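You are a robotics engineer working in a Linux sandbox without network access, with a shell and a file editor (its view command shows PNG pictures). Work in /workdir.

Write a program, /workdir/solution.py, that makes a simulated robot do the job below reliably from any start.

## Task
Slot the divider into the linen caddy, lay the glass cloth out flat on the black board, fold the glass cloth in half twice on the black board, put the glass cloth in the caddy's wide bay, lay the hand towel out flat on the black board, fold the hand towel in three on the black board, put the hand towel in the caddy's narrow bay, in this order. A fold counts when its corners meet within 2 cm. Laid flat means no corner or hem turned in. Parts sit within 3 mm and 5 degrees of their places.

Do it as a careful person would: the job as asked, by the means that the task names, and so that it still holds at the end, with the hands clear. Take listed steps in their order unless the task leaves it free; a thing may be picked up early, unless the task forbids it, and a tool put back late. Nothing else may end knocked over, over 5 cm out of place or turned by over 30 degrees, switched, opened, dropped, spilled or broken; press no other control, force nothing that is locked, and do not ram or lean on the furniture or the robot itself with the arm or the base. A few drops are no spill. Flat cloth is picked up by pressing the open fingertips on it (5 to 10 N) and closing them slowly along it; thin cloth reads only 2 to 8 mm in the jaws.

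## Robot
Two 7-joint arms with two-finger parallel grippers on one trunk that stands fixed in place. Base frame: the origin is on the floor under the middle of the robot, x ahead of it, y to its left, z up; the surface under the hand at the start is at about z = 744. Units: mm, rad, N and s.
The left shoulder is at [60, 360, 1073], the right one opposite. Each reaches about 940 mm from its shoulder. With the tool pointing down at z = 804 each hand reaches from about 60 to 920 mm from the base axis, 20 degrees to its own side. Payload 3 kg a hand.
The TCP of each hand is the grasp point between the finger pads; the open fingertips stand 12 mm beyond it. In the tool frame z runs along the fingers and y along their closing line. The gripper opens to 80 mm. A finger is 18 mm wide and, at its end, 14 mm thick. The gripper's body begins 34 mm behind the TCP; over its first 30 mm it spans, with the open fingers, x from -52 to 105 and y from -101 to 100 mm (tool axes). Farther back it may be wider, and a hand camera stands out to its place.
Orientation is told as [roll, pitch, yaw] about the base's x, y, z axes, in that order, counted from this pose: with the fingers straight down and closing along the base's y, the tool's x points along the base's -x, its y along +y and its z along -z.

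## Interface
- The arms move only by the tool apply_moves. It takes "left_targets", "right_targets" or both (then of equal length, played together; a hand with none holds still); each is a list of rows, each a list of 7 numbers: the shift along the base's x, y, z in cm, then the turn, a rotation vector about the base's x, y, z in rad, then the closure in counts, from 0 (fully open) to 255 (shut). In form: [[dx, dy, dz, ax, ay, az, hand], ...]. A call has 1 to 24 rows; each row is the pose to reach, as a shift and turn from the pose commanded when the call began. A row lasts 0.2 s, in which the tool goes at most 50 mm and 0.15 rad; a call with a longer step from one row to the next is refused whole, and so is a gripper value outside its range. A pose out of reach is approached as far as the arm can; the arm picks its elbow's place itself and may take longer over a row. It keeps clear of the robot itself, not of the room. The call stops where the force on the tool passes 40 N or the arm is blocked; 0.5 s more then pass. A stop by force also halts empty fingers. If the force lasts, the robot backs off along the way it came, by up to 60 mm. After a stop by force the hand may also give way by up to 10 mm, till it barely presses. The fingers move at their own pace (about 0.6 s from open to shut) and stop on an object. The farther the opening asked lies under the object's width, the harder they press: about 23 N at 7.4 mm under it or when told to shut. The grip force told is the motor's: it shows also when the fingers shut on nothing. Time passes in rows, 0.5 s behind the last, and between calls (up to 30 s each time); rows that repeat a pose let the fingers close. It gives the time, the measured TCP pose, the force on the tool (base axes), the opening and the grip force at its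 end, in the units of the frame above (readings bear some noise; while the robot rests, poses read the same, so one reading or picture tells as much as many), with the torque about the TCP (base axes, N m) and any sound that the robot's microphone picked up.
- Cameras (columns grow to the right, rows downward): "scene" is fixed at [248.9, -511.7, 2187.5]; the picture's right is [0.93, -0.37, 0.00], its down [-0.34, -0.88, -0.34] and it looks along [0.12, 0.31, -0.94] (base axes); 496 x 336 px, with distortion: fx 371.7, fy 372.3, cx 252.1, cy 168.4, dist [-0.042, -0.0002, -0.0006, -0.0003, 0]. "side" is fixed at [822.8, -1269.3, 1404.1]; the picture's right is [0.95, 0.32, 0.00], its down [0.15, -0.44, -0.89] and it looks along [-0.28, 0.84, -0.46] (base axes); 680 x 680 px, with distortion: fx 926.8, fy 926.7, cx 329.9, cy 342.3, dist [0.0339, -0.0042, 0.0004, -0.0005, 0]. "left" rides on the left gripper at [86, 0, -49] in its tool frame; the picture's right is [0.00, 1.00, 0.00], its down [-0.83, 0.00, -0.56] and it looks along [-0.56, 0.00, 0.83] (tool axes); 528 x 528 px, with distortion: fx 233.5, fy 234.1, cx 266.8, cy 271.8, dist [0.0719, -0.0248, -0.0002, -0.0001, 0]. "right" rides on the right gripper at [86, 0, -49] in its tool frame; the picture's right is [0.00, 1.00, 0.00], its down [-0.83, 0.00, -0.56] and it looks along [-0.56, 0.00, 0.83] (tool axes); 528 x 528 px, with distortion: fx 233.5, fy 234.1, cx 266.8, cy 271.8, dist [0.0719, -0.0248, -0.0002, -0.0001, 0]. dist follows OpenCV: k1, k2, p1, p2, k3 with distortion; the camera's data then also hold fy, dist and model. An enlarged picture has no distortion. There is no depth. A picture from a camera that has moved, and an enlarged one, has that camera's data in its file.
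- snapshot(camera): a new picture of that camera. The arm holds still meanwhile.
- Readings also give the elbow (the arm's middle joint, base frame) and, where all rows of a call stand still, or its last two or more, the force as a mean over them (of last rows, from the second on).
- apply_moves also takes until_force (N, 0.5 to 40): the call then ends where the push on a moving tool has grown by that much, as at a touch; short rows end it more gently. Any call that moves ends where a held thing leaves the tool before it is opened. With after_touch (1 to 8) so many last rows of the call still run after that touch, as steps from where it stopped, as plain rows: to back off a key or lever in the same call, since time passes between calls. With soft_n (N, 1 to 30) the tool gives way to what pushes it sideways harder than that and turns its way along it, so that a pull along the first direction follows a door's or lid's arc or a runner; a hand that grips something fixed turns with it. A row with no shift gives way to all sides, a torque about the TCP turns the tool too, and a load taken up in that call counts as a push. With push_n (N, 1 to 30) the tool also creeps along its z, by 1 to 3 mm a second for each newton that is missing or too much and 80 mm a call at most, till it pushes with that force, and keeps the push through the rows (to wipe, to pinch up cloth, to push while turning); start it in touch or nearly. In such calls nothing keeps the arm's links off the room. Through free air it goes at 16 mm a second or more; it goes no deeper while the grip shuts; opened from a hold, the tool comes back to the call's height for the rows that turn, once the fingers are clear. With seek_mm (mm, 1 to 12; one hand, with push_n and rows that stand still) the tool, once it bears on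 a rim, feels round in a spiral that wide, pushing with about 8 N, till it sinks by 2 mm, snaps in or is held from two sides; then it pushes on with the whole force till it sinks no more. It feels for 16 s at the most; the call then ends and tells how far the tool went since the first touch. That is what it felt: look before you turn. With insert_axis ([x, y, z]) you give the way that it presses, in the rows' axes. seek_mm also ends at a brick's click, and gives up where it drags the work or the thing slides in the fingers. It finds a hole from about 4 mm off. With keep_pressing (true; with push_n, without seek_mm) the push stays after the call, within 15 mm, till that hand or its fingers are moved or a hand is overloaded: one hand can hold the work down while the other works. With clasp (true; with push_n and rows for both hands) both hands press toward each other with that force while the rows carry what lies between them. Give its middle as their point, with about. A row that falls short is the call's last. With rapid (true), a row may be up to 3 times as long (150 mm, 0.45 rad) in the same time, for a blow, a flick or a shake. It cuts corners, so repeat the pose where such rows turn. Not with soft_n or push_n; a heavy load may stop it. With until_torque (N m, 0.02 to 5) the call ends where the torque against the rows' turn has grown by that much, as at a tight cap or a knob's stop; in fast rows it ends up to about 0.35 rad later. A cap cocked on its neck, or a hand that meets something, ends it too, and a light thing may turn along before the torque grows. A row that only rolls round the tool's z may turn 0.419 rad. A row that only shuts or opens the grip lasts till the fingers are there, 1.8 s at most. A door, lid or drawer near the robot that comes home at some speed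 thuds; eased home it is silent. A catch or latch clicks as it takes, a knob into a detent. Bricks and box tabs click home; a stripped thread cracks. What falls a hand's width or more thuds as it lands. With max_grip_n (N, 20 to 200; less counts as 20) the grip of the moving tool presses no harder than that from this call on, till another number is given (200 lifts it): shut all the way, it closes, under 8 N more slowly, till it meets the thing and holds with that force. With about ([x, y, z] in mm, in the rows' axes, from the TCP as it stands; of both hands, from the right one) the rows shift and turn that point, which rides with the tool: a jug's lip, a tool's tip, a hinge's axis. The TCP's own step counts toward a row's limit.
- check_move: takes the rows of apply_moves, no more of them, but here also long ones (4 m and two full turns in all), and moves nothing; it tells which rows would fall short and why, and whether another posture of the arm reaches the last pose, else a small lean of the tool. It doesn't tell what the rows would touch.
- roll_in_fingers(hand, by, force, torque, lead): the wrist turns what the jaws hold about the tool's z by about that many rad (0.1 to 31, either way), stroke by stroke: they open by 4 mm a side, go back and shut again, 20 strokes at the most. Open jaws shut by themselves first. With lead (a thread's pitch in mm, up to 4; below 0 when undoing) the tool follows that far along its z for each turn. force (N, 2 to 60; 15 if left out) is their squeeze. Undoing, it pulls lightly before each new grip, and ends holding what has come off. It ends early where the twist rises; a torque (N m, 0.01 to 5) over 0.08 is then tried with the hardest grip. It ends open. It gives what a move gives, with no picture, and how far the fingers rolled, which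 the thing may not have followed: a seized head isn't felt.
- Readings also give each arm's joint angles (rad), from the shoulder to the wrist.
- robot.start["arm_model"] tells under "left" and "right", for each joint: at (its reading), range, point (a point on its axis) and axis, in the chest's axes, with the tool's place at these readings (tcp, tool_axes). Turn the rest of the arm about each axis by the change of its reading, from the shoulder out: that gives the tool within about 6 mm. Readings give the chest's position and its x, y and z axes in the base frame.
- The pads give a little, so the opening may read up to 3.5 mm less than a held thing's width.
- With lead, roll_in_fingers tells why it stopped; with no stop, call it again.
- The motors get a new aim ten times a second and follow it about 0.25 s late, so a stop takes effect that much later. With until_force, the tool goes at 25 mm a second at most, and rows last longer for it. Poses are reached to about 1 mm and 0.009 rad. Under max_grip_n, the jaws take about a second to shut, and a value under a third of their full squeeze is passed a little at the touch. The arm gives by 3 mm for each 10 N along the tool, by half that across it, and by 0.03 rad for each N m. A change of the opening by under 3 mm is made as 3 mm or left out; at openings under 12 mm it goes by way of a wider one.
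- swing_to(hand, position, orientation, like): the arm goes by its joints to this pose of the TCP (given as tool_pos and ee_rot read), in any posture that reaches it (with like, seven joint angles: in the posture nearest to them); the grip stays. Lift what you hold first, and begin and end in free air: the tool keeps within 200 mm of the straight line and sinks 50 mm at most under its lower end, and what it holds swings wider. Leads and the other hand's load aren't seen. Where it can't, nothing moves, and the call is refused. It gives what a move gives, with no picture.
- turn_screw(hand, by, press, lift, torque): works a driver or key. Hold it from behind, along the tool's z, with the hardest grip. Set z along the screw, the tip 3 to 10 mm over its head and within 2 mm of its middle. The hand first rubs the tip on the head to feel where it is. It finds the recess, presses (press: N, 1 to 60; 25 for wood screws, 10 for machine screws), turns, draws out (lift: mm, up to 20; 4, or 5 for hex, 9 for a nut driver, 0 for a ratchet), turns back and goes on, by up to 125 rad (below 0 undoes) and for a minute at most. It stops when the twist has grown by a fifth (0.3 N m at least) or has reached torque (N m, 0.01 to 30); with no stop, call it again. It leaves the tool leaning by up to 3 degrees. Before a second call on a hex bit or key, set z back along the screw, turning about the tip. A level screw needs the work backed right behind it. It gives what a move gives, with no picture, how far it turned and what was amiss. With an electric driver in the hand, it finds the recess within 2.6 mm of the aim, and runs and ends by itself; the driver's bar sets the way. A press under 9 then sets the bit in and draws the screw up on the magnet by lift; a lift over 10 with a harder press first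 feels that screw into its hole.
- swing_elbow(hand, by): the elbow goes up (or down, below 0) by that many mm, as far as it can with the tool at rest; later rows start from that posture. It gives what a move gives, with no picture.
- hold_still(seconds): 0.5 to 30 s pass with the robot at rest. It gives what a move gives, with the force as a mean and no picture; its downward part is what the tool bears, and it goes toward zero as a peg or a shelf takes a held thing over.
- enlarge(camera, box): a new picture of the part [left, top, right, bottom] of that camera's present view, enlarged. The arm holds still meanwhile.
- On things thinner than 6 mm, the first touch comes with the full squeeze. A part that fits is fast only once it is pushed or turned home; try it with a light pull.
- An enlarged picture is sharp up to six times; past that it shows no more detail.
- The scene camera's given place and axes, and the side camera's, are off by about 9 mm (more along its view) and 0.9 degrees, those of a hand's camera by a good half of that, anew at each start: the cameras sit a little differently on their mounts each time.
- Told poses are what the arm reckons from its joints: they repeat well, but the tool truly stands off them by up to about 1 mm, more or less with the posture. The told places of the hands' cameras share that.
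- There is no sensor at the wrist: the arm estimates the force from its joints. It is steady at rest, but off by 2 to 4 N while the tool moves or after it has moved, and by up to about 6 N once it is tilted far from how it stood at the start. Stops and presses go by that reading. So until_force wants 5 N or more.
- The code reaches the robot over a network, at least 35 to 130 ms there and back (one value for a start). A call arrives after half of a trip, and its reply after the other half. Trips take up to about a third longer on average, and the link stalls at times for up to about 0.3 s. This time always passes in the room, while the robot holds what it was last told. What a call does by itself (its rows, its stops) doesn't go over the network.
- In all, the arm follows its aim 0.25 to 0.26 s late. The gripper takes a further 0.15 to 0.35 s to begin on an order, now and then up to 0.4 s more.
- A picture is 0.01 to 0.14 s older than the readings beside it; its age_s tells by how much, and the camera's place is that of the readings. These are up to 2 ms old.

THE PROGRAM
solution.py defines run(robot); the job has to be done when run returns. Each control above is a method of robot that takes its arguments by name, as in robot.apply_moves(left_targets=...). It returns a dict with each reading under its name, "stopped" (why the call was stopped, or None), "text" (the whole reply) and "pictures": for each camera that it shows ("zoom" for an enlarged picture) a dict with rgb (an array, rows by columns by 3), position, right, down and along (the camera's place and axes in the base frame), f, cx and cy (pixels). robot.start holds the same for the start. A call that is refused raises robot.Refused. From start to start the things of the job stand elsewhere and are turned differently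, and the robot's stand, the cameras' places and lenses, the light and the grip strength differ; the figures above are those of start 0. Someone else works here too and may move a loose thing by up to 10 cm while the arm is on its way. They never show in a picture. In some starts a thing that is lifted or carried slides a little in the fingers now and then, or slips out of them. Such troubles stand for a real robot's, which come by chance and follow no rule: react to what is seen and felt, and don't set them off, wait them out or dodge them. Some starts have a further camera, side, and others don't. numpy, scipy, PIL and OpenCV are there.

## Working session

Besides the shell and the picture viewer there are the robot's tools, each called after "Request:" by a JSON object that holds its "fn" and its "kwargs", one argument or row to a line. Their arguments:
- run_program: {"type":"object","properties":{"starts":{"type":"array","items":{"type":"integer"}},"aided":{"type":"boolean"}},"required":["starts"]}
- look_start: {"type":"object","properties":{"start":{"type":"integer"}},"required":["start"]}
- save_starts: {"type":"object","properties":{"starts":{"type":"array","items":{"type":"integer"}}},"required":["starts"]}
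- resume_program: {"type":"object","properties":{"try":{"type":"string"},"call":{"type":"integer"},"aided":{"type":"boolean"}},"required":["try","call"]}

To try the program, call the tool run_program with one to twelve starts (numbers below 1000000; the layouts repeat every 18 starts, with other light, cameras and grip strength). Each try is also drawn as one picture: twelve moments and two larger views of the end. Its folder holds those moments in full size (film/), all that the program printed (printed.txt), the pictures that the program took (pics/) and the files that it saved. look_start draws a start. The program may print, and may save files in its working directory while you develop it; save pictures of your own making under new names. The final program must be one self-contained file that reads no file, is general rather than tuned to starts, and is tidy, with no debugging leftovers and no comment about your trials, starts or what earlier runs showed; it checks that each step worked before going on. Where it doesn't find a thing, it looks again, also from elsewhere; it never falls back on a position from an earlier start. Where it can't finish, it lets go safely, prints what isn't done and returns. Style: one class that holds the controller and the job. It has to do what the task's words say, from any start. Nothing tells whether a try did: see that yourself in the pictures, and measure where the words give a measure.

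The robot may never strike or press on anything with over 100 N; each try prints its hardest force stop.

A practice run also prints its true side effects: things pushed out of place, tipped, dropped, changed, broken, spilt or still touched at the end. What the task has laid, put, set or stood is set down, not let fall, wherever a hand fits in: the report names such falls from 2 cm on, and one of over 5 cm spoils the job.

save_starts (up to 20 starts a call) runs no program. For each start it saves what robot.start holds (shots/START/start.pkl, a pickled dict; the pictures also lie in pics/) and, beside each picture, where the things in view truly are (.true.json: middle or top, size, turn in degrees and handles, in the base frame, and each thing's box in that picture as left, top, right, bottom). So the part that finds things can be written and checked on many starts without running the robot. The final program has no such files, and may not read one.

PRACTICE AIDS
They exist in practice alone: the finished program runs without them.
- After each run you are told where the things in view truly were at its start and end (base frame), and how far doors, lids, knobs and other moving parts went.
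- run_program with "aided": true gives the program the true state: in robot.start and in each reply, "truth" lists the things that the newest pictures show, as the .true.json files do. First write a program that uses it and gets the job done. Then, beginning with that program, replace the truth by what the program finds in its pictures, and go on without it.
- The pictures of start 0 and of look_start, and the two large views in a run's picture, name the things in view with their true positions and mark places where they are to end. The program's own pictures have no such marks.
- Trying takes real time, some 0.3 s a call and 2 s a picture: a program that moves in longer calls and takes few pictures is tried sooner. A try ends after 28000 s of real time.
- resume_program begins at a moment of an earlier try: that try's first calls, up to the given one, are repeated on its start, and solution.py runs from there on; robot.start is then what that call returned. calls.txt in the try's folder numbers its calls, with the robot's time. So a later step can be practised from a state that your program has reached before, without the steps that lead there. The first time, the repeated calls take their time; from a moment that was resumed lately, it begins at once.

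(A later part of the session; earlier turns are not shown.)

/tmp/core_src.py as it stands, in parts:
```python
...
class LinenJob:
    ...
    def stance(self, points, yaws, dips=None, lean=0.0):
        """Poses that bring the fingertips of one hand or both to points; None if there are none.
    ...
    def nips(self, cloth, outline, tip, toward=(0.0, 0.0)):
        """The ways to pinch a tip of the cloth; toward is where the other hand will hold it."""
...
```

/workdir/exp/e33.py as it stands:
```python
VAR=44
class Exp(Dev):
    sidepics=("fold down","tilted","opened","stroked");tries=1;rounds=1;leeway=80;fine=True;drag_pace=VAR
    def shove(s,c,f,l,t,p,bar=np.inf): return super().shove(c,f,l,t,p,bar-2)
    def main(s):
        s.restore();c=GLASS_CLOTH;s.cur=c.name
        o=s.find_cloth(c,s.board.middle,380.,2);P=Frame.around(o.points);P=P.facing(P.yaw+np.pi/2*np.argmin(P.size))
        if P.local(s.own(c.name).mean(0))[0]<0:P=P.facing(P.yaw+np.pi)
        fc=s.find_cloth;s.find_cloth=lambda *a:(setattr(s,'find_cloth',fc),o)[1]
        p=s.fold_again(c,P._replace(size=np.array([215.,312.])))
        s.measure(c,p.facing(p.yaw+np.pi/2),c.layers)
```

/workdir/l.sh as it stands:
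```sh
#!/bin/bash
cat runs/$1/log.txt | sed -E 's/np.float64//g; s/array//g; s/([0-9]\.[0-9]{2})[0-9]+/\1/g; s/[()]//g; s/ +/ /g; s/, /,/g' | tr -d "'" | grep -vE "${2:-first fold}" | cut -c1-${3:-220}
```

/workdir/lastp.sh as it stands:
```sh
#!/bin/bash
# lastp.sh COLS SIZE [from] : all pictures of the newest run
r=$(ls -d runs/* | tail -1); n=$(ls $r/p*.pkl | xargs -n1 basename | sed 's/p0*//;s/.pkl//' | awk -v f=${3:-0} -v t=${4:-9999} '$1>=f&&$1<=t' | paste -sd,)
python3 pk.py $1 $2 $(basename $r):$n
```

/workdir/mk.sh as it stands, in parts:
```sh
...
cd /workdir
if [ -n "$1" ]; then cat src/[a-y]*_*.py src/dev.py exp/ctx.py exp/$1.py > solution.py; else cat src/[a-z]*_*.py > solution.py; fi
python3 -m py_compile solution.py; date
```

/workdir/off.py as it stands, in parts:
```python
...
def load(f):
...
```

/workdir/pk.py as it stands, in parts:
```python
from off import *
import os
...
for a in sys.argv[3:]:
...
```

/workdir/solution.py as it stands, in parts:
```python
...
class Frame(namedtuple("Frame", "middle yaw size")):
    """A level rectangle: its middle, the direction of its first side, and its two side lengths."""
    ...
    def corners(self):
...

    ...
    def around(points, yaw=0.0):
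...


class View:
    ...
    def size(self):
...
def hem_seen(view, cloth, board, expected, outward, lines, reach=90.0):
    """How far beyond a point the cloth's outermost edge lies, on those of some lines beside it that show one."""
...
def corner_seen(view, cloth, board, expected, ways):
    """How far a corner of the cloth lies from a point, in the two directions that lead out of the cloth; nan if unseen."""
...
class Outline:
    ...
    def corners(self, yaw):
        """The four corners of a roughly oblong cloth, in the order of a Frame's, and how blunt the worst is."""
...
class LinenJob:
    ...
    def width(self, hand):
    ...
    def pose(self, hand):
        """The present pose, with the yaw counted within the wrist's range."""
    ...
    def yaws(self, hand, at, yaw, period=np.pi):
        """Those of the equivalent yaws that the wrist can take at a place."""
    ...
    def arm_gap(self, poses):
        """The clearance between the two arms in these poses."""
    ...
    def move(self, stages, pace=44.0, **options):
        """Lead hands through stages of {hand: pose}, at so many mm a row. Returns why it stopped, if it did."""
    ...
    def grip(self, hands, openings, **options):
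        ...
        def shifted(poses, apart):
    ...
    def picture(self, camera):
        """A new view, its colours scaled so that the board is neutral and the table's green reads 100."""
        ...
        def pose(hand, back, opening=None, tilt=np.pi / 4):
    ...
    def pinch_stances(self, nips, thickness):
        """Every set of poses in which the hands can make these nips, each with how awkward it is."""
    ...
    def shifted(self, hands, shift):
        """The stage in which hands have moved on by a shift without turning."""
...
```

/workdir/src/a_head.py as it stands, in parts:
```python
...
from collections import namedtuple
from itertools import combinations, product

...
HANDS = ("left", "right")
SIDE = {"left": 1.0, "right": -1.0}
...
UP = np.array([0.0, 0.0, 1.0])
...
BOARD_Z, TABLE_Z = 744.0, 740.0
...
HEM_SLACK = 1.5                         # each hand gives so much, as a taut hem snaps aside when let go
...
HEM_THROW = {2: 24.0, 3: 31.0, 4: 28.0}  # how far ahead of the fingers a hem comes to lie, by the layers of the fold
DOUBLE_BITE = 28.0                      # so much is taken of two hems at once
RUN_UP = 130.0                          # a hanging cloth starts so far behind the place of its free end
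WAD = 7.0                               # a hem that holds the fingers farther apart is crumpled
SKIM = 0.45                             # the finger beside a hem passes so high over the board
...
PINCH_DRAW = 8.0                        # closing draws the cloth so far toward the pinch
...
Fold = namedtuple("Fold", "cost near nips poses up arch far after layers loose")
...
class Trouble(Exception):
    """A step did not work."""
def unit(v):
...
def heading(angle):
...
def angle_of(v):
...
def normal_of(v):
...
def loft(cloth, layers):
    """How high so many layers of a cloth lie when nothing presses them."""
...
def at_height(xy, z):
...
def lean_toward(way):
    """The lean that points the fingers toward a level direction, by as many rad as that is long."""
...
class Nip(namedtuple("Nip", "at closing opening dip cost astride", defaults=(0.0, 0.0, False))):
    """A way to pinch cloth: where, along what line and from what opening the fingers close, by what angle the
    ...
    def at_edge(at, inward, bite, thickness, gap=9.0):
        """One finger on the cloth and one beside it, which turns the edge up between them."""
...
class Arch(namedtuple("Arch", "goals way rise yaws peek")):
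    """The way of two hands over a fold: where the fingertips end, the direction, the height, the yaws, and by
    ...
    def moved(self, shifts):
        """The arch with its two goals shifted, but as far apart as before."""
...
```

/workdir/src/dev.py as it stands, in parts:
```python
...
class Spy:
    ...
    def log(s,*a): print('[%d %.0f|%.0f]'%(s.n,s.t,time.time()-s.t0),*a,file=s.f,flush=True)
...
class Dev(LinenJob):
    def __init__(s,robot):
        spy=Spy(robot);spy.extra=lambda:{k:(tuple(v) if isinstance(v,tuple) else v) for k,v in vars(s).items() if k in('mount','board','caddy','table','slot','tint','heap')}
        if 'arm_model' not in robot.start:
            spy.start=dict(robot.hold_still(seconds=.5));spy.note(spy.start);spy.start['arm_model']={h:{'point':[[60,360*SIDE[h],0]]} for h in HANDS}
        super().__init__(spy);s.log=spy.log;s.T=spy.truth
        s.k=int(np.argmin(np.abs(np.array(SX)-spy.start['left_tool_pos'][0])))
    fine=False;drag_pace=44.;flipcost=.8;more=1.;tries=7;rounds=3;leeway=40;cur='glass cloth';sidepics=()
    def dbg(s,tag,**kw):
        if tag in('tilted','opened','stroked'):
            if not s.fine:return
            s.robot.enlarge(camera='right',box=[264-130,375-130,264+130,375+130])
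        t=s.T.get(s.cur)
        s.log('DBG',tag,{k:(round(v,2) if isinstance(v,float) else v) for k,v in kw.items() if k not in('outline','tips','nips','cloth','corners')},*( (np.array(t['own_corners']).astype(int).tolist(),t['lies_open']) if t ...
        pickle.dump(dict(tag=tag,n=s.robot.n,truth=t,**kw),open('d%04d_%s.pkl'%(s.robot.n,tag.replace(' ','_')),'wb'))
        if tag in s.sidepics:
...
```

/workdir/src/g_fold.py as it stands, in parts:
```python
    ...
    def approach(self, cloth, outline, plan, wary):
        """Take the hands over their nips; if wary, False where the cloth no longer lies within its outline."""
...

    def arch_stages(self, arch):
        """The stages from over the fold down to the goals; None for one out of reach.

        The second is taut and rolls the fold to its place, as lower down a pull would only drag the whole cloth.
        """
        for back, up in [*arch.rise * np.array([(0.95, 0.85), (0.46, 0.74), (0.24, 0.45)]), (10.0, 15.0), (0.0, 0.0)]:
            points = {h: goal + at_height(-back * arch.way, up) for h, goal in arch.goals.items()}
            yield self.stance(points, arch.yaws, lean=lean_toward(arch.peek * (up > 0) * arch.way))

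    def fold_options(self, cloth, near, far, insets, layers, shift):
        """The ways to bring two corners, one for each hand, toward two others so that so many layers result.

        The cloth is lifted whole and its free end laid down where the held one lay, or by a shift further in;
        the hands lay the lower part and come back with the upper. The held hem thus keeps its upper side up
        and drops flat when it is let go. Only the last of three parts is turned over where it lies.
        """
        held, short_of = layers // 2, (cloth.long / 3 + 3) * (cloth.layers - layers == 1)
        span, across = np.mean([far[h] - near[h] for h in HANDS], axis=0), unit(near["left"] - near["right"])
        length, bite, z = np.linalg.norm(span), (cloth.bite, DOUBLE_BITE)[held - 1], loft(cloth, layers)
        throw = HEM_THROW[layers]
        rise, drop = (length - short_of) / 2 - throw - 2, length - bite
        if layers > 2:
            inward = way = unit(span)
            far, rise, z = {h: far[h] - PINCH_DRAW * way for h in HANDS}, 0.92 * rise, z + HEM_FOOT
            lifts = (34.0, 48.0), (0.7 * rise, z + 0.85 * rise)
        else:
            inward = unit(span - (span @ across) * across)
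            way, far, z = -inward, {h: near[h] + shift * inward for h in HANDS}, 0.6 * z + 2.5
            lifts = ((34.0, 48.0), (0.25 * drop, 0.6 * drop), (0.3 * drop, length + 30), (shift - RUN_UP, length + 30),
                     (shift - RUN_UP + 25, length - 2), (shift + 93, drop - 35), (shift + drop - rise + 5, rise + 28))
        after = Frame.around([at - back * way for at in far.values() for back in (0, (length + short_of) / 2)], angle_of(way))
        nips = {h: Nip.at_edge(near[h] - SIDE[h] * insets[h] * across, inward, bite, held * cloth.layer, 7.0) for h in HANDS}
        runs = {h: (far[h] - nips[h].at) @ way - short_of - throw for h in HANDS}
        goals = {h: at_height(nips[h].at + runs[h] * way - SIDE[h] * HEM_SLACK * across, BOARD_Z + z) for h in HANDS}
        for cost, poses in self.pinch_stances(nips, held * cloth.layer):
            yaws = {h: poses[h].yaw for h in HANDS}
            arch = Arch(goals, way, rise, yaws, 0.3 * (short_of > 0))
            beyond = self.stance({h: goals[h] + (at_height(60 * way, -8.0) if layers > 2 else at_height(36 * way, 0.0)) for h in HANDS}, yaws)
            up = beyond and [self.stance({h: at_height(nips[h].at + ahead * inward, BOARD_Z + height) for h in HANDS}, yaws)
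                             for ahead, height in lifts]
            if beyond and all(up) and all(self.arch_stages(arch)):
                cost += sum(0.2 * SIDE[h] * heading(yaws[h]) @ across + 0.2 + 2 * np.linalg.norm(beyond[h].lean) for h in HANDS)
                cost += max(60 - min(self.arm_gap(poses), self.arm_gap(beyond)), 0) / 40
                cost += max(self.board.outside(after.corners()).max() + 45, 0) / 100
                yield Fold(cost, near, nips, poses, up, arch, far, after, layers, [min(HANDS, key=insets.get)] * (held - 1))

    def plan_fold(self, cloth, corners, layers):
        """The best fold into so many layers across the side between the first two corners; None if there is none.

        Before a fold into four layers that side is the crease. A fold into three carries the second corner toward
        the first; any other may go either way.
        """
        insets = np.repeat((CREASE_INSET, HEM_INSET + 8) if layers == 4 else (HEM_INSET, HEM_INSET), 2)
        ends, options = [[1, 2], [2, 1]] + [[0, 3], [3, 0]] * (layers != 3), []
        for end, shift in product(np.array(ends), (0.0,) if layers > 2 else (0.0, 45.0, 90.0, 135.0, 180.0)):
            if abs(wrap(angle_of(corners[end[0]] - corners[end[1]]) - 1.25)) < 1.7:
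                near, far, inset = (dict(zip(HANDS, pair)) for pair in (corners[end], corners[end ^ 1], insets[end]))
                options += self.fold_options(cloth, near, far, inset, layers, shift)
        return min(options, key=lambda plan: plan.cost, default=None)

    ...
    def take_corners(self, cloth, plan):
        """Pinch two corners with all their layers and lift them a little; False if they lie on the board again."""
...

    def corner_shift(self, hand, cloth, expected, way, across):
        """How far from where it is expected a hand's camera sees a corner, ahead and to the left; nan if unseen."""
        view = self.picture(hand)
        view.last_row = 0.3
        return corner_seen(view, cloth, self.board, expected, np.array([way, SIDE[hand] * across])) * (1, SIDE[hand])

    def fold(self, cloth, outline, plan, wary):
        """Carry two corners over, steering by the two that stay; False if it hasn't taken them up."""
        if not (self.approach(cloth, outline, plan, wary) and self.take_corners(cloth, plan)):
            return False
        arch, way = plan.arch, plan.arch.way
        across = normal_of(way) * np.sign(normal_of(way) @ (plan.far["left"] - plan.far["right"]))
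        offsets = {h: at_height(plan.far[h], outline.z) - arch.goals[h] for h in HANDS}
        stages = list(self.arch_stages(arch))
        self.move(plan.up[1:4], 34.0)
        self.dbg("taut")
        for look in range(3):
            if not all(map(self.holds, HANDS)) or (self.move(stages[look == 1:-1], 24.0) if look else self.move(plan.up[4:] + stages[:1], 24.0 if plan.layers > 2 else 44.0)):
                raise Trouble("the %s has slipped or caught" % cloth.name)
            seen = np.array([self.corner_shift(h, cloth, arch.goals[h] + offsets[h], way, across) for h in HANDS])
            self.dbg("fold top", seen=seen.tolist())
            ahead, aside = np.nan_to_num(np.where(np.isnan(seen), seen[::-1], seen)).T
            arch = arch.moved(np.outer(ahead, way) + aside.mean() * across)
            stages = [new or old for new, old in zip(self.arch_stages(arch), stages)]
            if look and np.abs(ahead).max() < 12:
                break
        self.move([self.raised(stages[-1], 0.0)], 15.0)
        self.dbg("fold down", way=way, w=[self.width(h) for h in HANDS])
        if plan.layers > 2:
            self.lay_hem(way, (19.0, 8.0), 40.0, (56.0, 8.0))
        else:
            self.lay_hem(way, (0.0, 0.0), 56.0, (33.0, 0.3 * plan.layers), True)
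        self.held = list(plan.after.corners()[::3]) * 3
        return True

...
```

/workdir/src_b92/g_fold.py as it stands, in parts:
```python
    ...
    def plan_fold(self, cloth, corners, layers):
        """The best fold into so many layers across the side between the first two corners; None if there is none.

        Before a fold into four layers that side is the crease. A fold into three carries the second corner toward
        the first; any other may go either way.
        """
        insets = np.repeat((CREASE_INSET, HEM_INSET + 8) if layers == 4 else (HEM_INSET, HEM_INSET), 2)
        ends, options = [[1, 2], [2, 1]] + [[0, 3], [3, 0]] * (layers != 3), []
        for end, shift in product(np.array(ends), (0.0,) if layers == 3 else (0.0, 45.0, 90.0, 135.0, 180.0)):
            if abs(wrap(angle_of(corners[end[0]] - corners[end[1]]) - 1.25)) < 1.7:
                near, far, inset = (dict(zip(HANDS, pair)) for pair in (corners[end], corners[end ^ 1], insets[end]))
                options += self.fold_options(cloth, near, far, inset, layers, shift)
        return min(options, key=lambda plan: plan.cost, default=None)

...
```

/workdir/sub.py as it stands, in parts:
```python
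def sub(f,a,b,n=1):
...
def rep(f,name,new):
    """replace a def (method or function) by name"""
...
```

View /workdir/view/a.png

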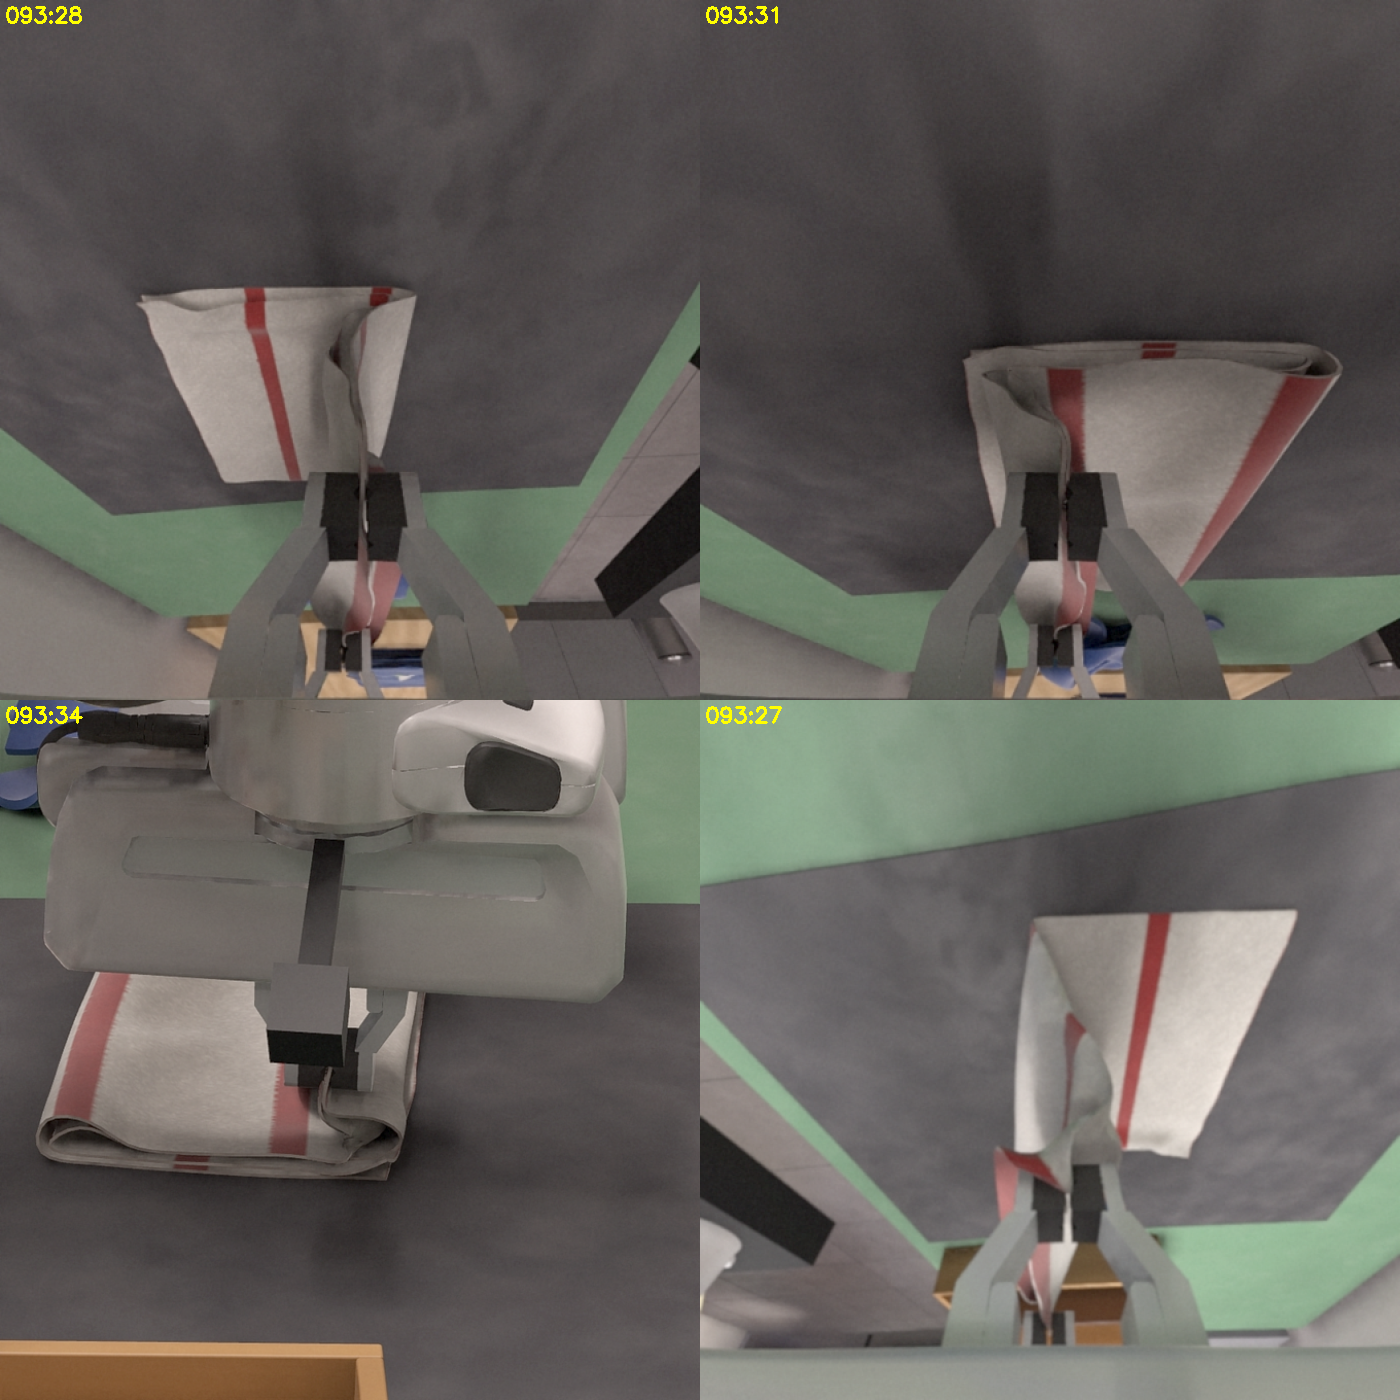

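```bash
cd /workdir; python3 - <<'E'
import glob,re,numpy as np,pickle
v=[]
for f in sorted(glob.glob('runs/*/d*measured.pkl')):
    d=pickle.load(open(f,'rb'))
    if not d.get('truth') or 'size' not in d or 'layers' not in d: continue
    L=d['errors']+np.tile(d['size'],2)
    v.append((d['truth']['name'][:5],d['layers'],f.split('/')[1],L.round().astype(int).tolist()))
seen=set()
for k in sorted(v):
    if k[:3] in seen: continue
    seen.add(k[:3]);print(k[0],k[1],k[2][:3]+k[2][9:],*k[3],end=' | ')
print()
e=[]
for f in glob.glob('runs/*/log.txt'):
    for l in open(f):
        m=re.search(r'flat\? \[(.*?)\] \S+ \S+ \S+ (\S+)',l)
        if m and float(m[2])>.8: e+=[float(x) for x in m[1].split()]
print(np.histogram(e,np.arange(-80,21,4))[0],np.arange(-78,20,4))
E
cat > tc.py <<'E'
# tc.py run lo hi : fingertip positions and own corners per call
import sys,re,glob,numpy as np
t=open(glob.glob('runs/'+sys.argv[1]+('' if 'start' in sys.argv[1] else '_*'))[0]+'/texts.txt').read()
for c in re.split(r'^# ',t,flags=re.M)[1:]:
    n=int(c.split()[0])
    if not int(sys.argv[2])<=n<=int(sys.argv[3]) or 'apply' not in c[:30]:continue
    g=lambda k:eval((re.search(k+r':? (.*)',c) or [0,'0'])[1])
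    print(n,g('time_s'),*['%s%s w%s'%(h[0],(np.array(g(h+'_tool_pos'))-[0,0,12]).round().astype(int).tolist(),g(h+'_width')) for h in('left','right')],np.array(g('T '+(sys.argv[4] if len(sys.argv)>4 else 'glass cloth'))).astype(int).tolist())
E
python3 tc.py 091_start69 150 172 | tr -d ' '
```

```text
glass 2 04827 204 316 195 331 | glass 2 04927 190 317 216 313 | glass 2 05127 212 318 207 324 | glass 2 05227 193 319 217 316 | glass 2 05327 193 319 217 316 | glass 2 05427 193 319 217 316 | glass 2 05527 193 319 217 316 | glass 2 05627 192 319 217 316 | glass 2 07127 211 316 214 316 | glass 2 07827 212 312 215 320 | glass 2 08027 212 312 216 320 | glass 2 08136 215 315 218 325 | glass 2 08137 213 309 218 322 | glass 2 08139 206 312 212 321 | glass 2 08142 214 309 214 322 | glass 2 08151 206 313 213 319 | glass 2 08327 213 309 218 324 | glass 2 08427 110 184 75 269 | glass 2 08527 213 309 218 324 | glass 2 08627 213 309 218 324 | glass 2 08727 213 309 218 324 | glass 2 09154 206 309 217 326 | glass 2 09157 211 309 216 311 | glass 2 09158 217 314 215 319 | glass 2 09159 214 310 217 327 | glass 2 09160 216 317 216 317 | glass 2 09162 187 312 217 324 | glass 2 09164 171 310 215 322 | glass 2 09165 201 316 201 325 | glass 2 09169 213 313 212 309 | glass 2 09170 217 311 215 319 | glass 2 09269 217 314 212 322 | glass 2 09369 217 314 212 322 | glass 4 04927 182 209 153 183 | glass 4 05127 151 209 161 233 | glass 4 05227 162 214 160 201 | glass 4 05327 160 219 162 203 | glass 4 05427 163 142 157 198 | glass 4 05527 158 187 148 204 | glass 4 05627 102 203 154 220 | glass 4 07127 168 221 153 202 | glass 4 07827 163 212 155 219 | glass 4 08027 233 213 193 202 | glass 4 08136 126 230 221 175 | glass 4 08137 172 136 214 211 | glass 4 08139 155 219 158 212 | glass 4 08142 147 206 154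 212 | glass 4 08151 165 222 155 196 | glass 4 08327 164 223 155 213 | glass 4 08727 159 221 158 213 | glass 4 09154 159 194 150 228 | glass 4 09158 162 214 153 220 | glass 4 09159 152 198 178 204 | glass 4 09162 153 237 120 215 | glass 4 09169 160 223 156 204 | glass 4 09269 150 222 156 211 | glass 4 09369 179 194 155 224 | hand  2 05019 242 250 238 248 | hand  2 07919 238 240 233 254 | hand  2 09019 232 246 230 254 | hand  2 09169 220 247 233 251 | hand  3 05019 122 242 129 249 | hand  3 07919 121 248 119 255 | hand  3 09019 119 251 112 260 | hand  3 09169 118 254 111 268 | 
[  1   1   1   5   2   5   4  11   9   9   5  15  16  22  22  19  19  25
  32  58 104 162  75  26   8] [-78 -74 -70 -66 -62 -58 -54 -50 -46 -42 -38 -34 -30 -26 -22 -18 -14 -10
  -6  -2   2   6  10  14  18]
150266.9l[415,-59,881]w32.6r[421,-338,882]w33.0[[402,-49,747],[419,-353,753],[843,-348,750],[833,-34,753]]
153269.6l[417,-62,751]w32.6r[419,-342,750]w33.0[[402,-49,747],[416,-353,754],[843,-348,750],[833,-34,753]]
154271.2l[418,-62,746]w32.6r[419,-342,746]w32.6[[402,-48,750],[415,-352,754],[843,-348,750],[833,-34,753]]
155272.5l[418,-63,745]w32.6r[419,-342,746]w32.6[[402,-49,750],[415,-351,754],[843,-348,750],[833,-34,753]]
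156274.3l[419,-64,746]w2.6r[420,-341,746]w1.9[[418,-51,760],[419,-345,763],[825,-352,750],[819,-39,753]]
157275.1l[426,-62,768]w2.6r[427,-342,771]w1.9[[425,-50,783],[427,-346,788],[824,-353,750],[818,-40,753]]
158276.1l[451,-60,793]w2.6r[455,-341,792]w1.9[[450,-48,808],[455,-345,809],[824,-353,750],[818,-40,753]]
159279.6l[421,-60,1169]w2.6r[424,-340,1170]w1.9[[420,-47,1184],[424,-344,1186],[413,-354,761],[401,-47,765]]
160284.1l[657,-59,913]w2.6r[661,-337,912]w1.9[[657,-47,928],[661,-341,929],[454,-358,745],[448,-46,745]]
163288.3l[476,-64,765]w2.6r[489,-341,764]w1.9[[475,-51,780],[489,-346,781],[454,-358,745],[448,-46,745]]
166289.7l[471,-65,752]w2.6r[478,-341,751]w1.9[[470,-53,767],[478,-346,768],[462,-362,745],[444,-44,745]]
167290.5l[471,-64,751]w2.6r[478,-341,751]w1.9[[470,-52,766],[478,-346,768],[462,-362,745],[444,-43,745]]
168296.1l[471,-64,750]w56.0r[478,-342,750]w55.4[[444,-59,763],[492,-348,764],[474,-358,745],[442,-48,745]]
169297.4l[439,-65,751]w56.0r[444,-341,750]w55.4[[441,-55,757],[459,-344,762],[450,-355,745],[444,-44,745]]
170298.6l[439,-66,746]w56.0r[445,-341,748]w55.4[[441,-55,748],[462,-344,762],[450,-355,745],[444,-45,745]]
171299.8l[439,-66,747]w56.3r[445,-341,747]w55.4[[441,-55,748],[461,-342,762],[450,-355,745],[444,-45,745]]
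172301.0l[438,-65,854]w56.0r[444,-341,856]w55.4[[441,-54,755],[448,-351,757],[450,-355,745],[444,-44,745]]
```

```bash
cd /workdir; cp src_b92/g_fold.py src_b92/a_head.py src/; cat > /tmp/p.py <<'E'
from sub import *
f='src/g_fold.py'
sub(f,"lifts = (34.0, 48.0), (0.7 * rise, z + 0.85 * rise)","lifts = (34.0, 48.0, 0.0), (0.7 * rise, z + 0.85 * rise, 0.0)")
sub(f,'''            lifts = ((34.0, 48.0), (0.25 * drop, 0.6 * drop), (0.3 * drop, length + 30), (shift - RUN_UP, length + 30),
                     (shift - RUN_UP + 25, length - 2), (shift + 93, drop - 35), (shift + drop - rise + 5, rise + 28))''',
'''            lifts = ((34.0, 48.0, 0.0), (0.25 * drop, 0.6 * drop, 0.0), (0.3 * drop, length + 30, 0.0), (shift - RUN_UP, length + 20, 50.0),
                     (shift - RUN_UP + 25, length - 2, 50.0), (shift + 20, drop - 45, 50.0), (shift + 93, drop - 35, 0.0),
                     (shift + drop - rise + 5, rise + 28, 0.0))''')
sub(f,'''self.stance({h: at_height(nips[h].at + ahead * inward, BOARD_Z + height) for h in HANDS}, yaws)
                             for ahead, height in lifts]''','''self.stance({h: at_height(nips[h].at + ahead * inward - SIDE[h] * tilt / 12 * across,
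                                                       BOARD_Z + height + tilt * (h in loose)) for h in HANDS}, yaws)
                             for ahead, height, tilt in lifts]''')
sub(f,", [min(HANDS, key=insets.get)] * (held - 1))",", loose)")
sub(f,"        throw = HEM_THROW[layers]\n","        throw, loose = HEM_THROW[layers], [min(HANDS, key=insets.get)] * (held - 1)\n")
E
PYTHONPATH=. python3 /tmp/p.py; sed -i 's/sidepics=(.*stroked")/sidepics=("taut",)/; s/fine=True/fine=False/' exp/e33.py; ./v.sh e33 44
```

```text
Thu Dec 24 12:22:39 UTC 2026
```

Request:
{"fn": "resume_program", "kwargs": {
  "try": "091_start69",
  "call": 185,
  "aided": true
}}

```text
start 69: the program ran to its end; ended at 364 s after 33 calls; force stops 0; side effects: none; picture: runs/094_start69/film.png
truly, at the start (base frame, mm): divider middle [805.0, -633.0, 766.0], turned -20.0 degrees; glass cloth middle [531.0, 175.0, 768.0], its own corners [[546.0, 149.0, 741.0], [544.0, 69.0, 761.0], [598.0, 175.0, 741.0], [450.0, 274.0, 741.0]], 14% lying open; black board top [625.0, -222.0, 744.0], turned -90.0 degrees; caddy's wide bay top [530.0, -736.0, 746.0], turned -90.0 degrees; hand towel middle [808.0, 131.0, 761.0], its own corners [[830.0, 114.0, 743.0], [801.0, 19.0, 768.0], [858.0, 46.0, 752.0], [887.0, 229.0, 749.0]], 30% lying open; caddy's narrow bay top [530.0, -551.0, 746.0], turned -90.0 degrees; linen caddy middle [530.0, -655.0, 767.0], turned -90.0 degrees
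truly, at the end (base frame, mm): divider middle [531.0, -631.0, 772.0], turned -90.0 degrees; glass cloth middle [626.0, -240.0, 749.0], its own corners [[500.0, -248.0, 754.0], [512.0, -280.0, 745.0], [500.0, -254.0, 750.0], [516.0, -249.0, 747.0]], 27% lying open; black board top [625.0, -222.0, 744.0], turned -90.0 degrees; caddy's wide bay top [531.0, -735.0, 746.0], turned -90.0 degrees; hand towel middle [634.0, 186.0, 755.0], its own corners [[529.0, 128.0, 747.0], [541.0, 156.0, 753.0], [674.0, 96.0, 746.0], [567.0, 229.0, 743.0]], 31% lying open; caddy's narrow bay top [531.0, -550.0, 746.0], turned -90.0 degrees
```

```bash
cd /workdir; ./l.sh "$(ls runs | tail -1)" 'felt|lifted'; ./lastp.sh 4 400 15
```

```text
[4 326|6] DBG measured {layers: 2,size: [215.,312.],errors: [ 1.9,2. ,-3. ,10. ],blunt: 7.27,strays: 5.44} [[409,-202,755],[637,-396,757],[641,-397,745],[404,-193,745]] 0.51
[4 326|7] second fold 0.78
[7 330|17] DBG pair {shown: 1.0,count: 1006} [[409,-202,755],[637,-396,757],[641,-397,745],[404,-193,745]] 0.51
[11 337|52] pinched [left,True,4.24,2.6,24.4,7.9,right,True,3.14,2.6,24.0,8.9]
[14 340|70] DBG behind {hand: right,shade: [-0.23,-0.17,-0.14,-0.1],w: 2.6,f: 24.3} [[436,-224,805],[644,-372,757],[648,-373,745],[440,-217,789]] 0.44
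[15 344|92] DBG taut {} [[382,-171,1145],[372,-188,839],[346,-191,837],[386,-164,1129]] 0.1
[20 347|121] DBG fold top {seen: [[-32.0,14.0],[-23.0,19.0]]} [[586,-350,888],[514,-280,745],[501,-256,753],[590,-344,872]] 0.28
[23 351|143] DBG fold top {seen: [[-3.0,-1.0],[-2.0,2.5]]} [[520,-272,783],[514,-280,745],[502,-255,755],[524,-265,767]] 0.25
[24 352|150] DBG fold down {way: [-0.8,0.7],w: [2.2,2.6]} [[514,-265,768],[510,-281,745],[497,-255,754],[518,-258,752]] 0.25
[33 363|191] DBG measured {layers: 4,size: [159. ,216.9],errors: [ 9.5,-11.2,-0.7,-10.3],blunt: 4.08,strays: 14.29} [[500,-248,754],[512,-280,745],[500,-254,750],[516,-249,747]] 0.27
[33 363|191] END
```

View /workdir/view/a.png

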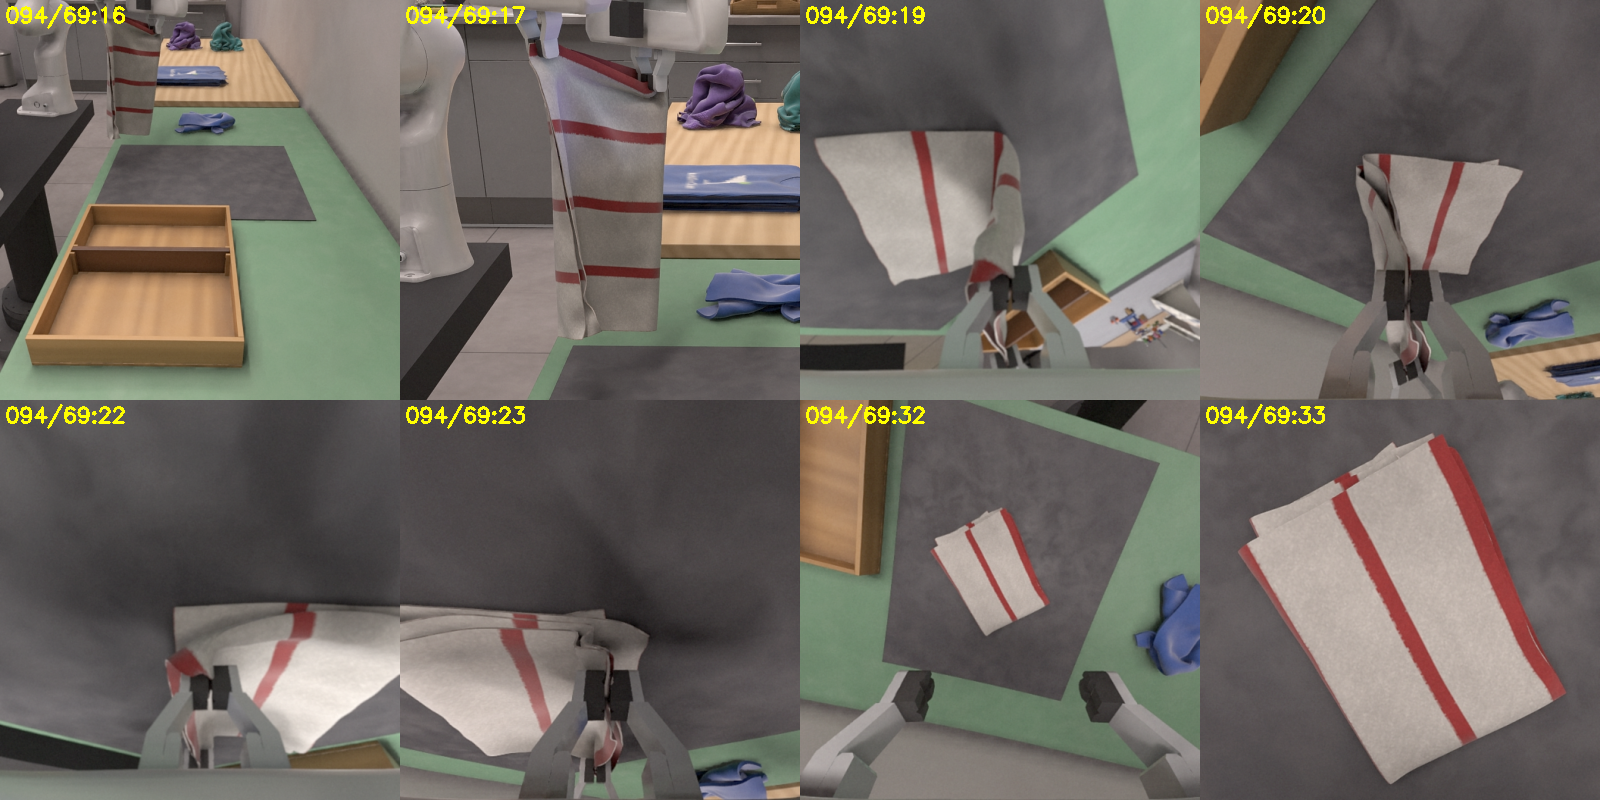

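```bash
cd /workdir; cp src_b92/g_fold.py src_b92/a_head.py src/; cat > /tmp/p.py <<'E'
from sub import *
f='src/g_fold.py'
rep(f,'arch_stages','''
    def arch_stages(self, arch):
        """The stages from over the fold down to where the hem is let go, and on; None for one out of reach.

        The third rolls the fold to its place, as lower down a pull only drags the whole cloth. The hands lean
        ahead and keep the cloth taut, so that the hem falls forward.
        """
        rise, (pull, last) = arch.rise, self.pulls
        for back, up, tilt in ((rise - 10, rise - 30, arch.peek), (rise - 20, rise - 34, -HEM_TILT), (0.6 * rise - pull, 0.6 * rise, -HEM_TILT),
                               (0.36 * rise - pull, 0.36 * rise, -HEM_TILT), (HEM_DROP - last, HEM_DROP, -HEM_TILT), (-20.0, HEM_DROP + 8, -HEM_TILT)):
            points = {h: goal + at_height(-back * arch.way, up) for h, goal in arch.goals.items()}
            yield self.stance(points, arch.yaws, lean=lean_toward(tilt * arch.way))
''')
rep(f,'fold_options','''
    def fold_options(self, cloth, near, far, insets, layers):
        """The ways to bring two corners, one for each hand, toward two others so that so many layers result."""
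        held, short_of = layers // 2, (cloth.long / 3 + 3) * (cloth.layers - layers == 1)
        span, across = np.mean([far[h] - near[h] for h in HANDS], axis=0), unit(near["left"] - near["right"])
        length, way, bite = np.linalg.norm(span), unit(span), (cloth.bite, DOUBLE_BITE)[held - 1]
        far, rise = {h: far[h] - PINCH_DRAW * way for h in HANDS}, (length - short_of) / 2
        after = Frame.around([at - back * way for at in far.values() for back in (0, length - rise)], angle_of(way))
        nips = {h: Nip.at_edge(near[h] - SIDE[h] * insets[h] * across, way, bite, held * cloth.layer, 7.0) for h in HANDS}
        runs = {h: (far[h] - nips[h].at) @ way - short_of for h in HANDS}
        goals = {h: at_height(nips[h].at + runs[h] * way - SIDE[h] * HEM_SLACK * across, BOARD_Z + 0.6 * loft(cloth, layers)) for h in HANDS}
        for cost, poses in self.pinch_stances(nips, held * cloth.layer):
            arch = Arch(goals, way, rise, {h: poses[h].yaw for h in HANDS}, 0.3 * (short_of > 0))
            stages = list(takewhile(bool, self.arch_stages(arch)))
            up = len(stages) == 6 and [self.stance({h: at_height(nips[h].at + ahead * way, BOARD_Z + height) for h in HANDS}, arch.yaws)
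                                       for ahead, height in ((34.0, 48.0), (0.65 * rise, 0.8 * rise))]
            if up and all(up):
                upright = sum(np.linalg.norm(pose.lean + lean_toward(HEM_TILT * way)) for pose in stages[4].values())
                cost += sum(0.2 * SIDE[h] * heading(arch.yaws[h]) @ across + 0.2 for h in HANDS) + 3 * upright
                cost += max(60 - min(self.arm_gap(poses), self.arm_gap(stages[4])), 0) / 40
                yield Fold(cost, near, nips, poses, up, arch, far, after, layers, [min(HANDS, key=insets.get)] * (held - 1))
''')
sub(f,"for end, shift in product(np.array(ends), (0.0,) if layers == 3 else (0.0, 45.0, 90.0, 135.0, 180.0)):","for end in np.array(ends):")
sub(f,"inset, layers, shift)","inset, layers)")
rep(f,'fold','''
    def fold(self, cloth, outline, plan, wary):
        """Carry two corners over, steering by the two that stay; False if it hasn't taken them up."""
        if not (self.approach(cloth, outline, plan, wary) and self.take_corners(cloth, plan)):
            return False
        arch, way = plan.arch, plan.arch.way
        across = normal_of(way) * np.sign(normal_of(way) @ (plan.far["left"] - plan.far["right"]))
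        offsets = {h: at_height(plan.far[h], outline.z) - arch.goals[h] for h in HANDS}
        stages = list(self.arch_stages(arch))
        for look, part in enumerate(((0, 1), (1, 3), (3, 4), (4, 5))):
            if not all(map(self.holds, HANDS)) or self.move(plan.up[1:] * (look == 0) + stages[slice(*part)], 24.0):
                raise Trouble("the %s has slipped or caught" % cloth.name)
            seen = np.array([self.corner_shift(h, cloth, arch.goals[h] + offsets[h], way, across, plan.after.size[0]) for h in HANDS])
            self.dbg("fold top" if look else "fold up", seen=seen.tolist())
            if not look:
                ahead, aside, _ = np.nan_to_num(np.where(np.isnan(seen), seen[::-1], seen)).T
                arch = arch.moved(np.outer(ahead, way) + aside.mean() * across)
                stages = [new or old for new, old in zip(self.arch_stages(arch), stages)]
        self.dbg("fold down", way=way, w=[self.width(h) for h in HANDS], lean=[self.pose(h).lean for h in HANDS])
        self.grip(HANDS, [20.0])
        self.dbg("opened")
        self.move(stages[5:], 12.0)
        self.dbg("stroked")
        self.move([self.shifted(HANDS, 100 * UP)])
        self.held = list(plan.after.corners()[::3]) * 3
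        return True
''')
rep(f,'corner_shift','''
    def corner_shift(self, hand, cloth, expected, way, across, length):
        """How far from where it is expected a hand's camera sees a corner, ahead and to the left; nan if unseen."""
        view = self.picture(hand)
        view.last_row = 0.3
        ahead, aside = corner_seen(view, cloth, self.board, expected, np.array([way, SIDE[hand] * across]))
        crease = expected + at_height((ahead - length) * way + aside * SIDE[hand] * across, 3.0)
        found = [] if np.isnan(aside) else hem_seen(view, cloth, self.board, crease, -way, np.outer(np.arange(-45.0, -10.0), SIDE[hand] * across), 50.0)
        return np.array([ahead, aside * SIDE[hand], np.median(found) if len(found) > 5 else np.nan])
''')
f='src/a_head.py'
sub(f,"combinations, product","combinations, product, takewhile")
sub(f,"RUN_UP = 130.0                          # a hanging cloth starts so far behind the place of its free end\n","HEM_TILT, HEM_DROP = 0.6, 22.0          # a turned hem is let go by hands that lean so far, from so high\n")
sub('src/dev.py',"drag_pace=44.;","pulls=(6.,6.);")
E
PYTHONPATH=. python3 /tmp/p.py; sed -i 's/sidepics=("taut",)/sidepics=("fold top","opened")/; s/fine=False/fine=True/' exp/e33.py; ./v.sh e33 44; python3 /tmp/undef.py solution.py; cat t14.py | head -30; cat off.py
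```

```text
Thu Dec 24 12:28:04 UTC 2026
self.?  {'goals', 'at', 'flipcost', '_replace', 'pulls', 'tries', 'yaw', 'closing', 'rounds', 'leeway'}
unused {'__getattr__', 'json', 'jaws', 'work', 'HEM_THROW'}
from t8 import *
from multiprocessing import Pool
J.more=1.
def _slide(s,a,b,t):
    s.travel=lambda *a:True
    LinenJob.slide(s,a,b,t)
J.slide=_slide
def f(c):
    j=job(c);out=[]
    for cl in(GLASS_CLOTH,HAND_TOWEL):
        j.heap=Frame(j.board.world((170,380)),0.,np.array([190.,220])) if cl is GLASS_CLOTH else None
        A=j.plan_place(cl.long,cl.short,True);r=[];t=time.time();S=lambda F:'%s%.2f'%((F.middle-c).astype(int),F.yaw)
        for dx,dy,da in((15,25,-.12),(15,-25,.12),(-15,-25,-.12),(0,0,0)):
            F=Frame(A.middle+(dx,dy),A.yaw+da,A.size);p=j.plan_fold(cl,F.corners(),2);r.append('%.1f'%p.cost if p else '--')
        try:
            r.append(S(p.after));k=np.roll(p.after.corners(),int(cl is GLASS_CLOTH),axis=0);q=j.plan_fold(cl,k,cl.layers)
            r.append('(%.1f)'%q.cost if q else '(-)')
            if 1:
                L=Frame.through(k);g=j.shove(cl,L,2,BETWEEN_HANDS,lambda fr:j.plan_fold(cl,fr.corners(),cl.layers),q.cost-(2 if cl is HAND_TOWEL else .1) if q else np.inf)
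                if g: r.append('shove%.1f'%(g.yaw-L.yaw));q=j.plan_fold(cl,g.corners(),cl.layers)
            r.append('2nd %.1f %s gap%d lean%s'%(q.cost,S(q.after),j.arm_gap(q.poses),np.array([np.linalg.norm(x.lean) for x in q.poses.values()])))
            for sg in(-1,1):
                P=q.after.facing(q.after.yaw+sg*np.pi/2);w=j.plan_carry(cl,P);r.append('carry %.1f'%w.cost if w else 'nocarry')
        except Exception as e: r.append(repr(e))
        out.append('%s %s %s %.1fs'%(cl.name[0],S(A),' '.join(r),(time.time()-t)))
    return '%s\n  %s\n  %s'%(c,*out)
if __name__=='__main__':
    for o in Pool(2).map(f,BOARDS):print(o)
import glob,pickle,os,sys,time
import numpy as np,cv2
from mont import *
np.set_printoptions(precision=2,suppress=True,linewidth=200)
for f in sorted(glob.glob('/workdir/src/[a-y]*_*.py')): pass
_src=''.join(open(f).read() for f in sorted(glob.glob('/workdir/src/[a-y]*_*.py')))
open('/tmp/core_src.py','w').write(_src)
exec(compile(_src,'/tmp/core_src.py','exec'))
def load(f):
    d=pickle.load(open(f,'rb'));d['pic']['rgb']=np.ascontiguousarray(cv2.imdecode(d['pic']['rgb'],1)[:,:,::-1]);d['file']=f;return d
def loadrun(r): return [load(f) for f in sorted(glob.glob(r+'/p*.pkl'))]
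```

```bash
cd /workdir; sed -i 's/^J.more=1./J.pulls=(6.,6.)/' t14.py; time python3 t14.py
```

```text
(525, 28)
  g [0 0]0.05 0.4 1.6 0.4 0.5 [-98  -4]-3.09 (-) shove1.4 2nd 1.1 [-74 -23]3.07 gap53 lean[0.13 0.13] carry 0.2 carry 0.2 3.8s
  h [0 0]0.05 0.0 -0.0 0.0 0.0 [-50  -2]-3.09 (0.0) 2nd 0.0 [1 0]0.05 gap95 lean[0.1 0.1] carry 0.2 carry 0.2 0.3s
(675, -22)
  g [-25  20]0.00 4.6 4.7 3.7 4.1 [73 19]0.00 (-) shove1.4 2nd 1.1 [-130   30]3.02 gap53 lean[0.13 0.13] carry 0.2 carry 0.2 2.9s
  h [-55   0]0.05 0.1 0.3 0.0 0.0 [-4  2]0.05 (0.0) 2nd 0.0 [-56   0]-3.09 gap91 lean[0.1 0.1] carry 0.2 carry 0.2 0.2s
(625, -272)
  g [-20  30]0.05 -- -- -- -- AttributeError("'NoneType' object has no attribute 'after'") 0.2s
  h [-25  15]0.45 1.5 2.5 1.9 1.5 [20 36]0.45 (1.7) 2nd 1.7 [-26  14]-2.69 gap58 lean[0.13 0.13] carry 0.2 carry 0.2 0.7s
(525, -222)
  g [5 5]0.10 1.9 2.7 2.9 1.6 [103  14]0.10 (-) shove1.4 2nd 1.1 [-74  79]3.12 gap53 lean[0.13 0.13] carry 0.2 carry 0.2 4.0s
  h [ 0 30]0.05 0.0 0.3 0.0 0.0 [-50  27]-3.09 (0.0) 2nd 0.0 [ 1 30]0.05 gap79 lean[0.1 0.1] carry 0.2 carry 0.2 0.4s
(575, -22)
  g [0 0]0.05 0.5 2.8 0.4 0.4 [-98  -4]-3.09 (-) shove1.2 2nd 1.1 [-110   46]2.78 gap53 lean[0.13 0.13] carry 0.2 carry 0.2 4.1s
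  h [0 0]0.05 0.0 0.0 0.0 0.0 [-50  -2]-3.09 (0.0) 2nd 0.0 [1 0]0.05 gap95 lean[0.1 0.1] carry 0.2 carry 0.2 0.3s
(625, 28)
  g [-25 -19]0.00 3.1 3.7 2.5 0.3 [-123  -20]-3.14 (-) shove1.5 2nd 1.1 [-130  -19]3.02 gap53 lean[0.13 0.13] carry 0.2 carry 0.2 3.2s
  h [-30 -10]0.05 0.0 0.2 0.0 0.0 [-80 -12]-3.09 (0.0) 2nd 0.0 [-28  -9]0.05 gap95 lean[0.1 0.1] carry 0.2 carry 0.2 0.3s
(575, -322)
  g [-5 15]0.15 -- -- -- -- AttributeError("'NoneType' object has no attribute 'after'") 0.2s
  h [-25  15]0.40 1.5 2.2 2.3 1.5 [21 34]0.40 (1.7) 2nd 1.7 [-26  14]-2.74 gap56 lean[0.13 0.13] carry 0.2 carry 0.2 0.6s
(525, -72)
  g [5 0]0.05 0.5 1.7 1.2 0.7 [-93  -4]-3.09 (-) shove1.2 2nd 1.1 [-69  58]2.78 gap53 lean[0.13 0.13] carry 0.2 carry 0.2 4.1s
  h [0 0]0.05 0.0 0.0 0.0 0.0 [-50  -2]-3.09 (0.0) 2nd 0.0 [1 0]0.05 gap95 lean[0.1 0.1] carry 0.2 carry 0.2 0.3s
(525, -372)
  g [-5 15]0.15 -- -- -- -- AttributeError("'NoneType' object has no attribute 'after'") 0.2s
  h [-25  15]0.40 1.7 1.9 1.7 1.9 [-71  -4]-2.74 (1.6) 2nd 1.6 [-23  15]0.40 gap50 lean[0.19 0.13] carry 0.2 carry 0.2 0.8s
(625, -222)
  g [-20  30]0.05 -- 3.9 -- 3.5 [78 34]0.05 (-) shove1.7 2nd 1.8 [13 65]0.22 gap57 lean[0.19 0.19] carry 0.2 carry 0.2 4.3s
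  h [-55  60]0.05 0.2 0.1 0.2 0.0 [-4 62]0.05 (0.2) 2nd 0.2 [-56  59]-3.09 gap90 lean[0.13 0.1 ] carry 0.2 carry 0.2 0.4s
(525, -272)
  g [ 0 10]0.15 2.2 2.9 2.6 1.6 [97 24]0.15 (-) shove1.4 2nd 1.1 [-74  74]-3.11 gap53 lean[0.13 0.13] carry 0.2 carry 0.2 4.3s
  h [-10  45]0.10 0.0 1.3 0.4 0.1 [39 50]0.10 (0.5) 2nd 0.5 [-11  44]-3.04 gap61 lean[0.1 0.1] carry 0.2 carry 0.2 0.4s
real	0m22.292s
user	0m40.126s
sys	0m0.256s
```

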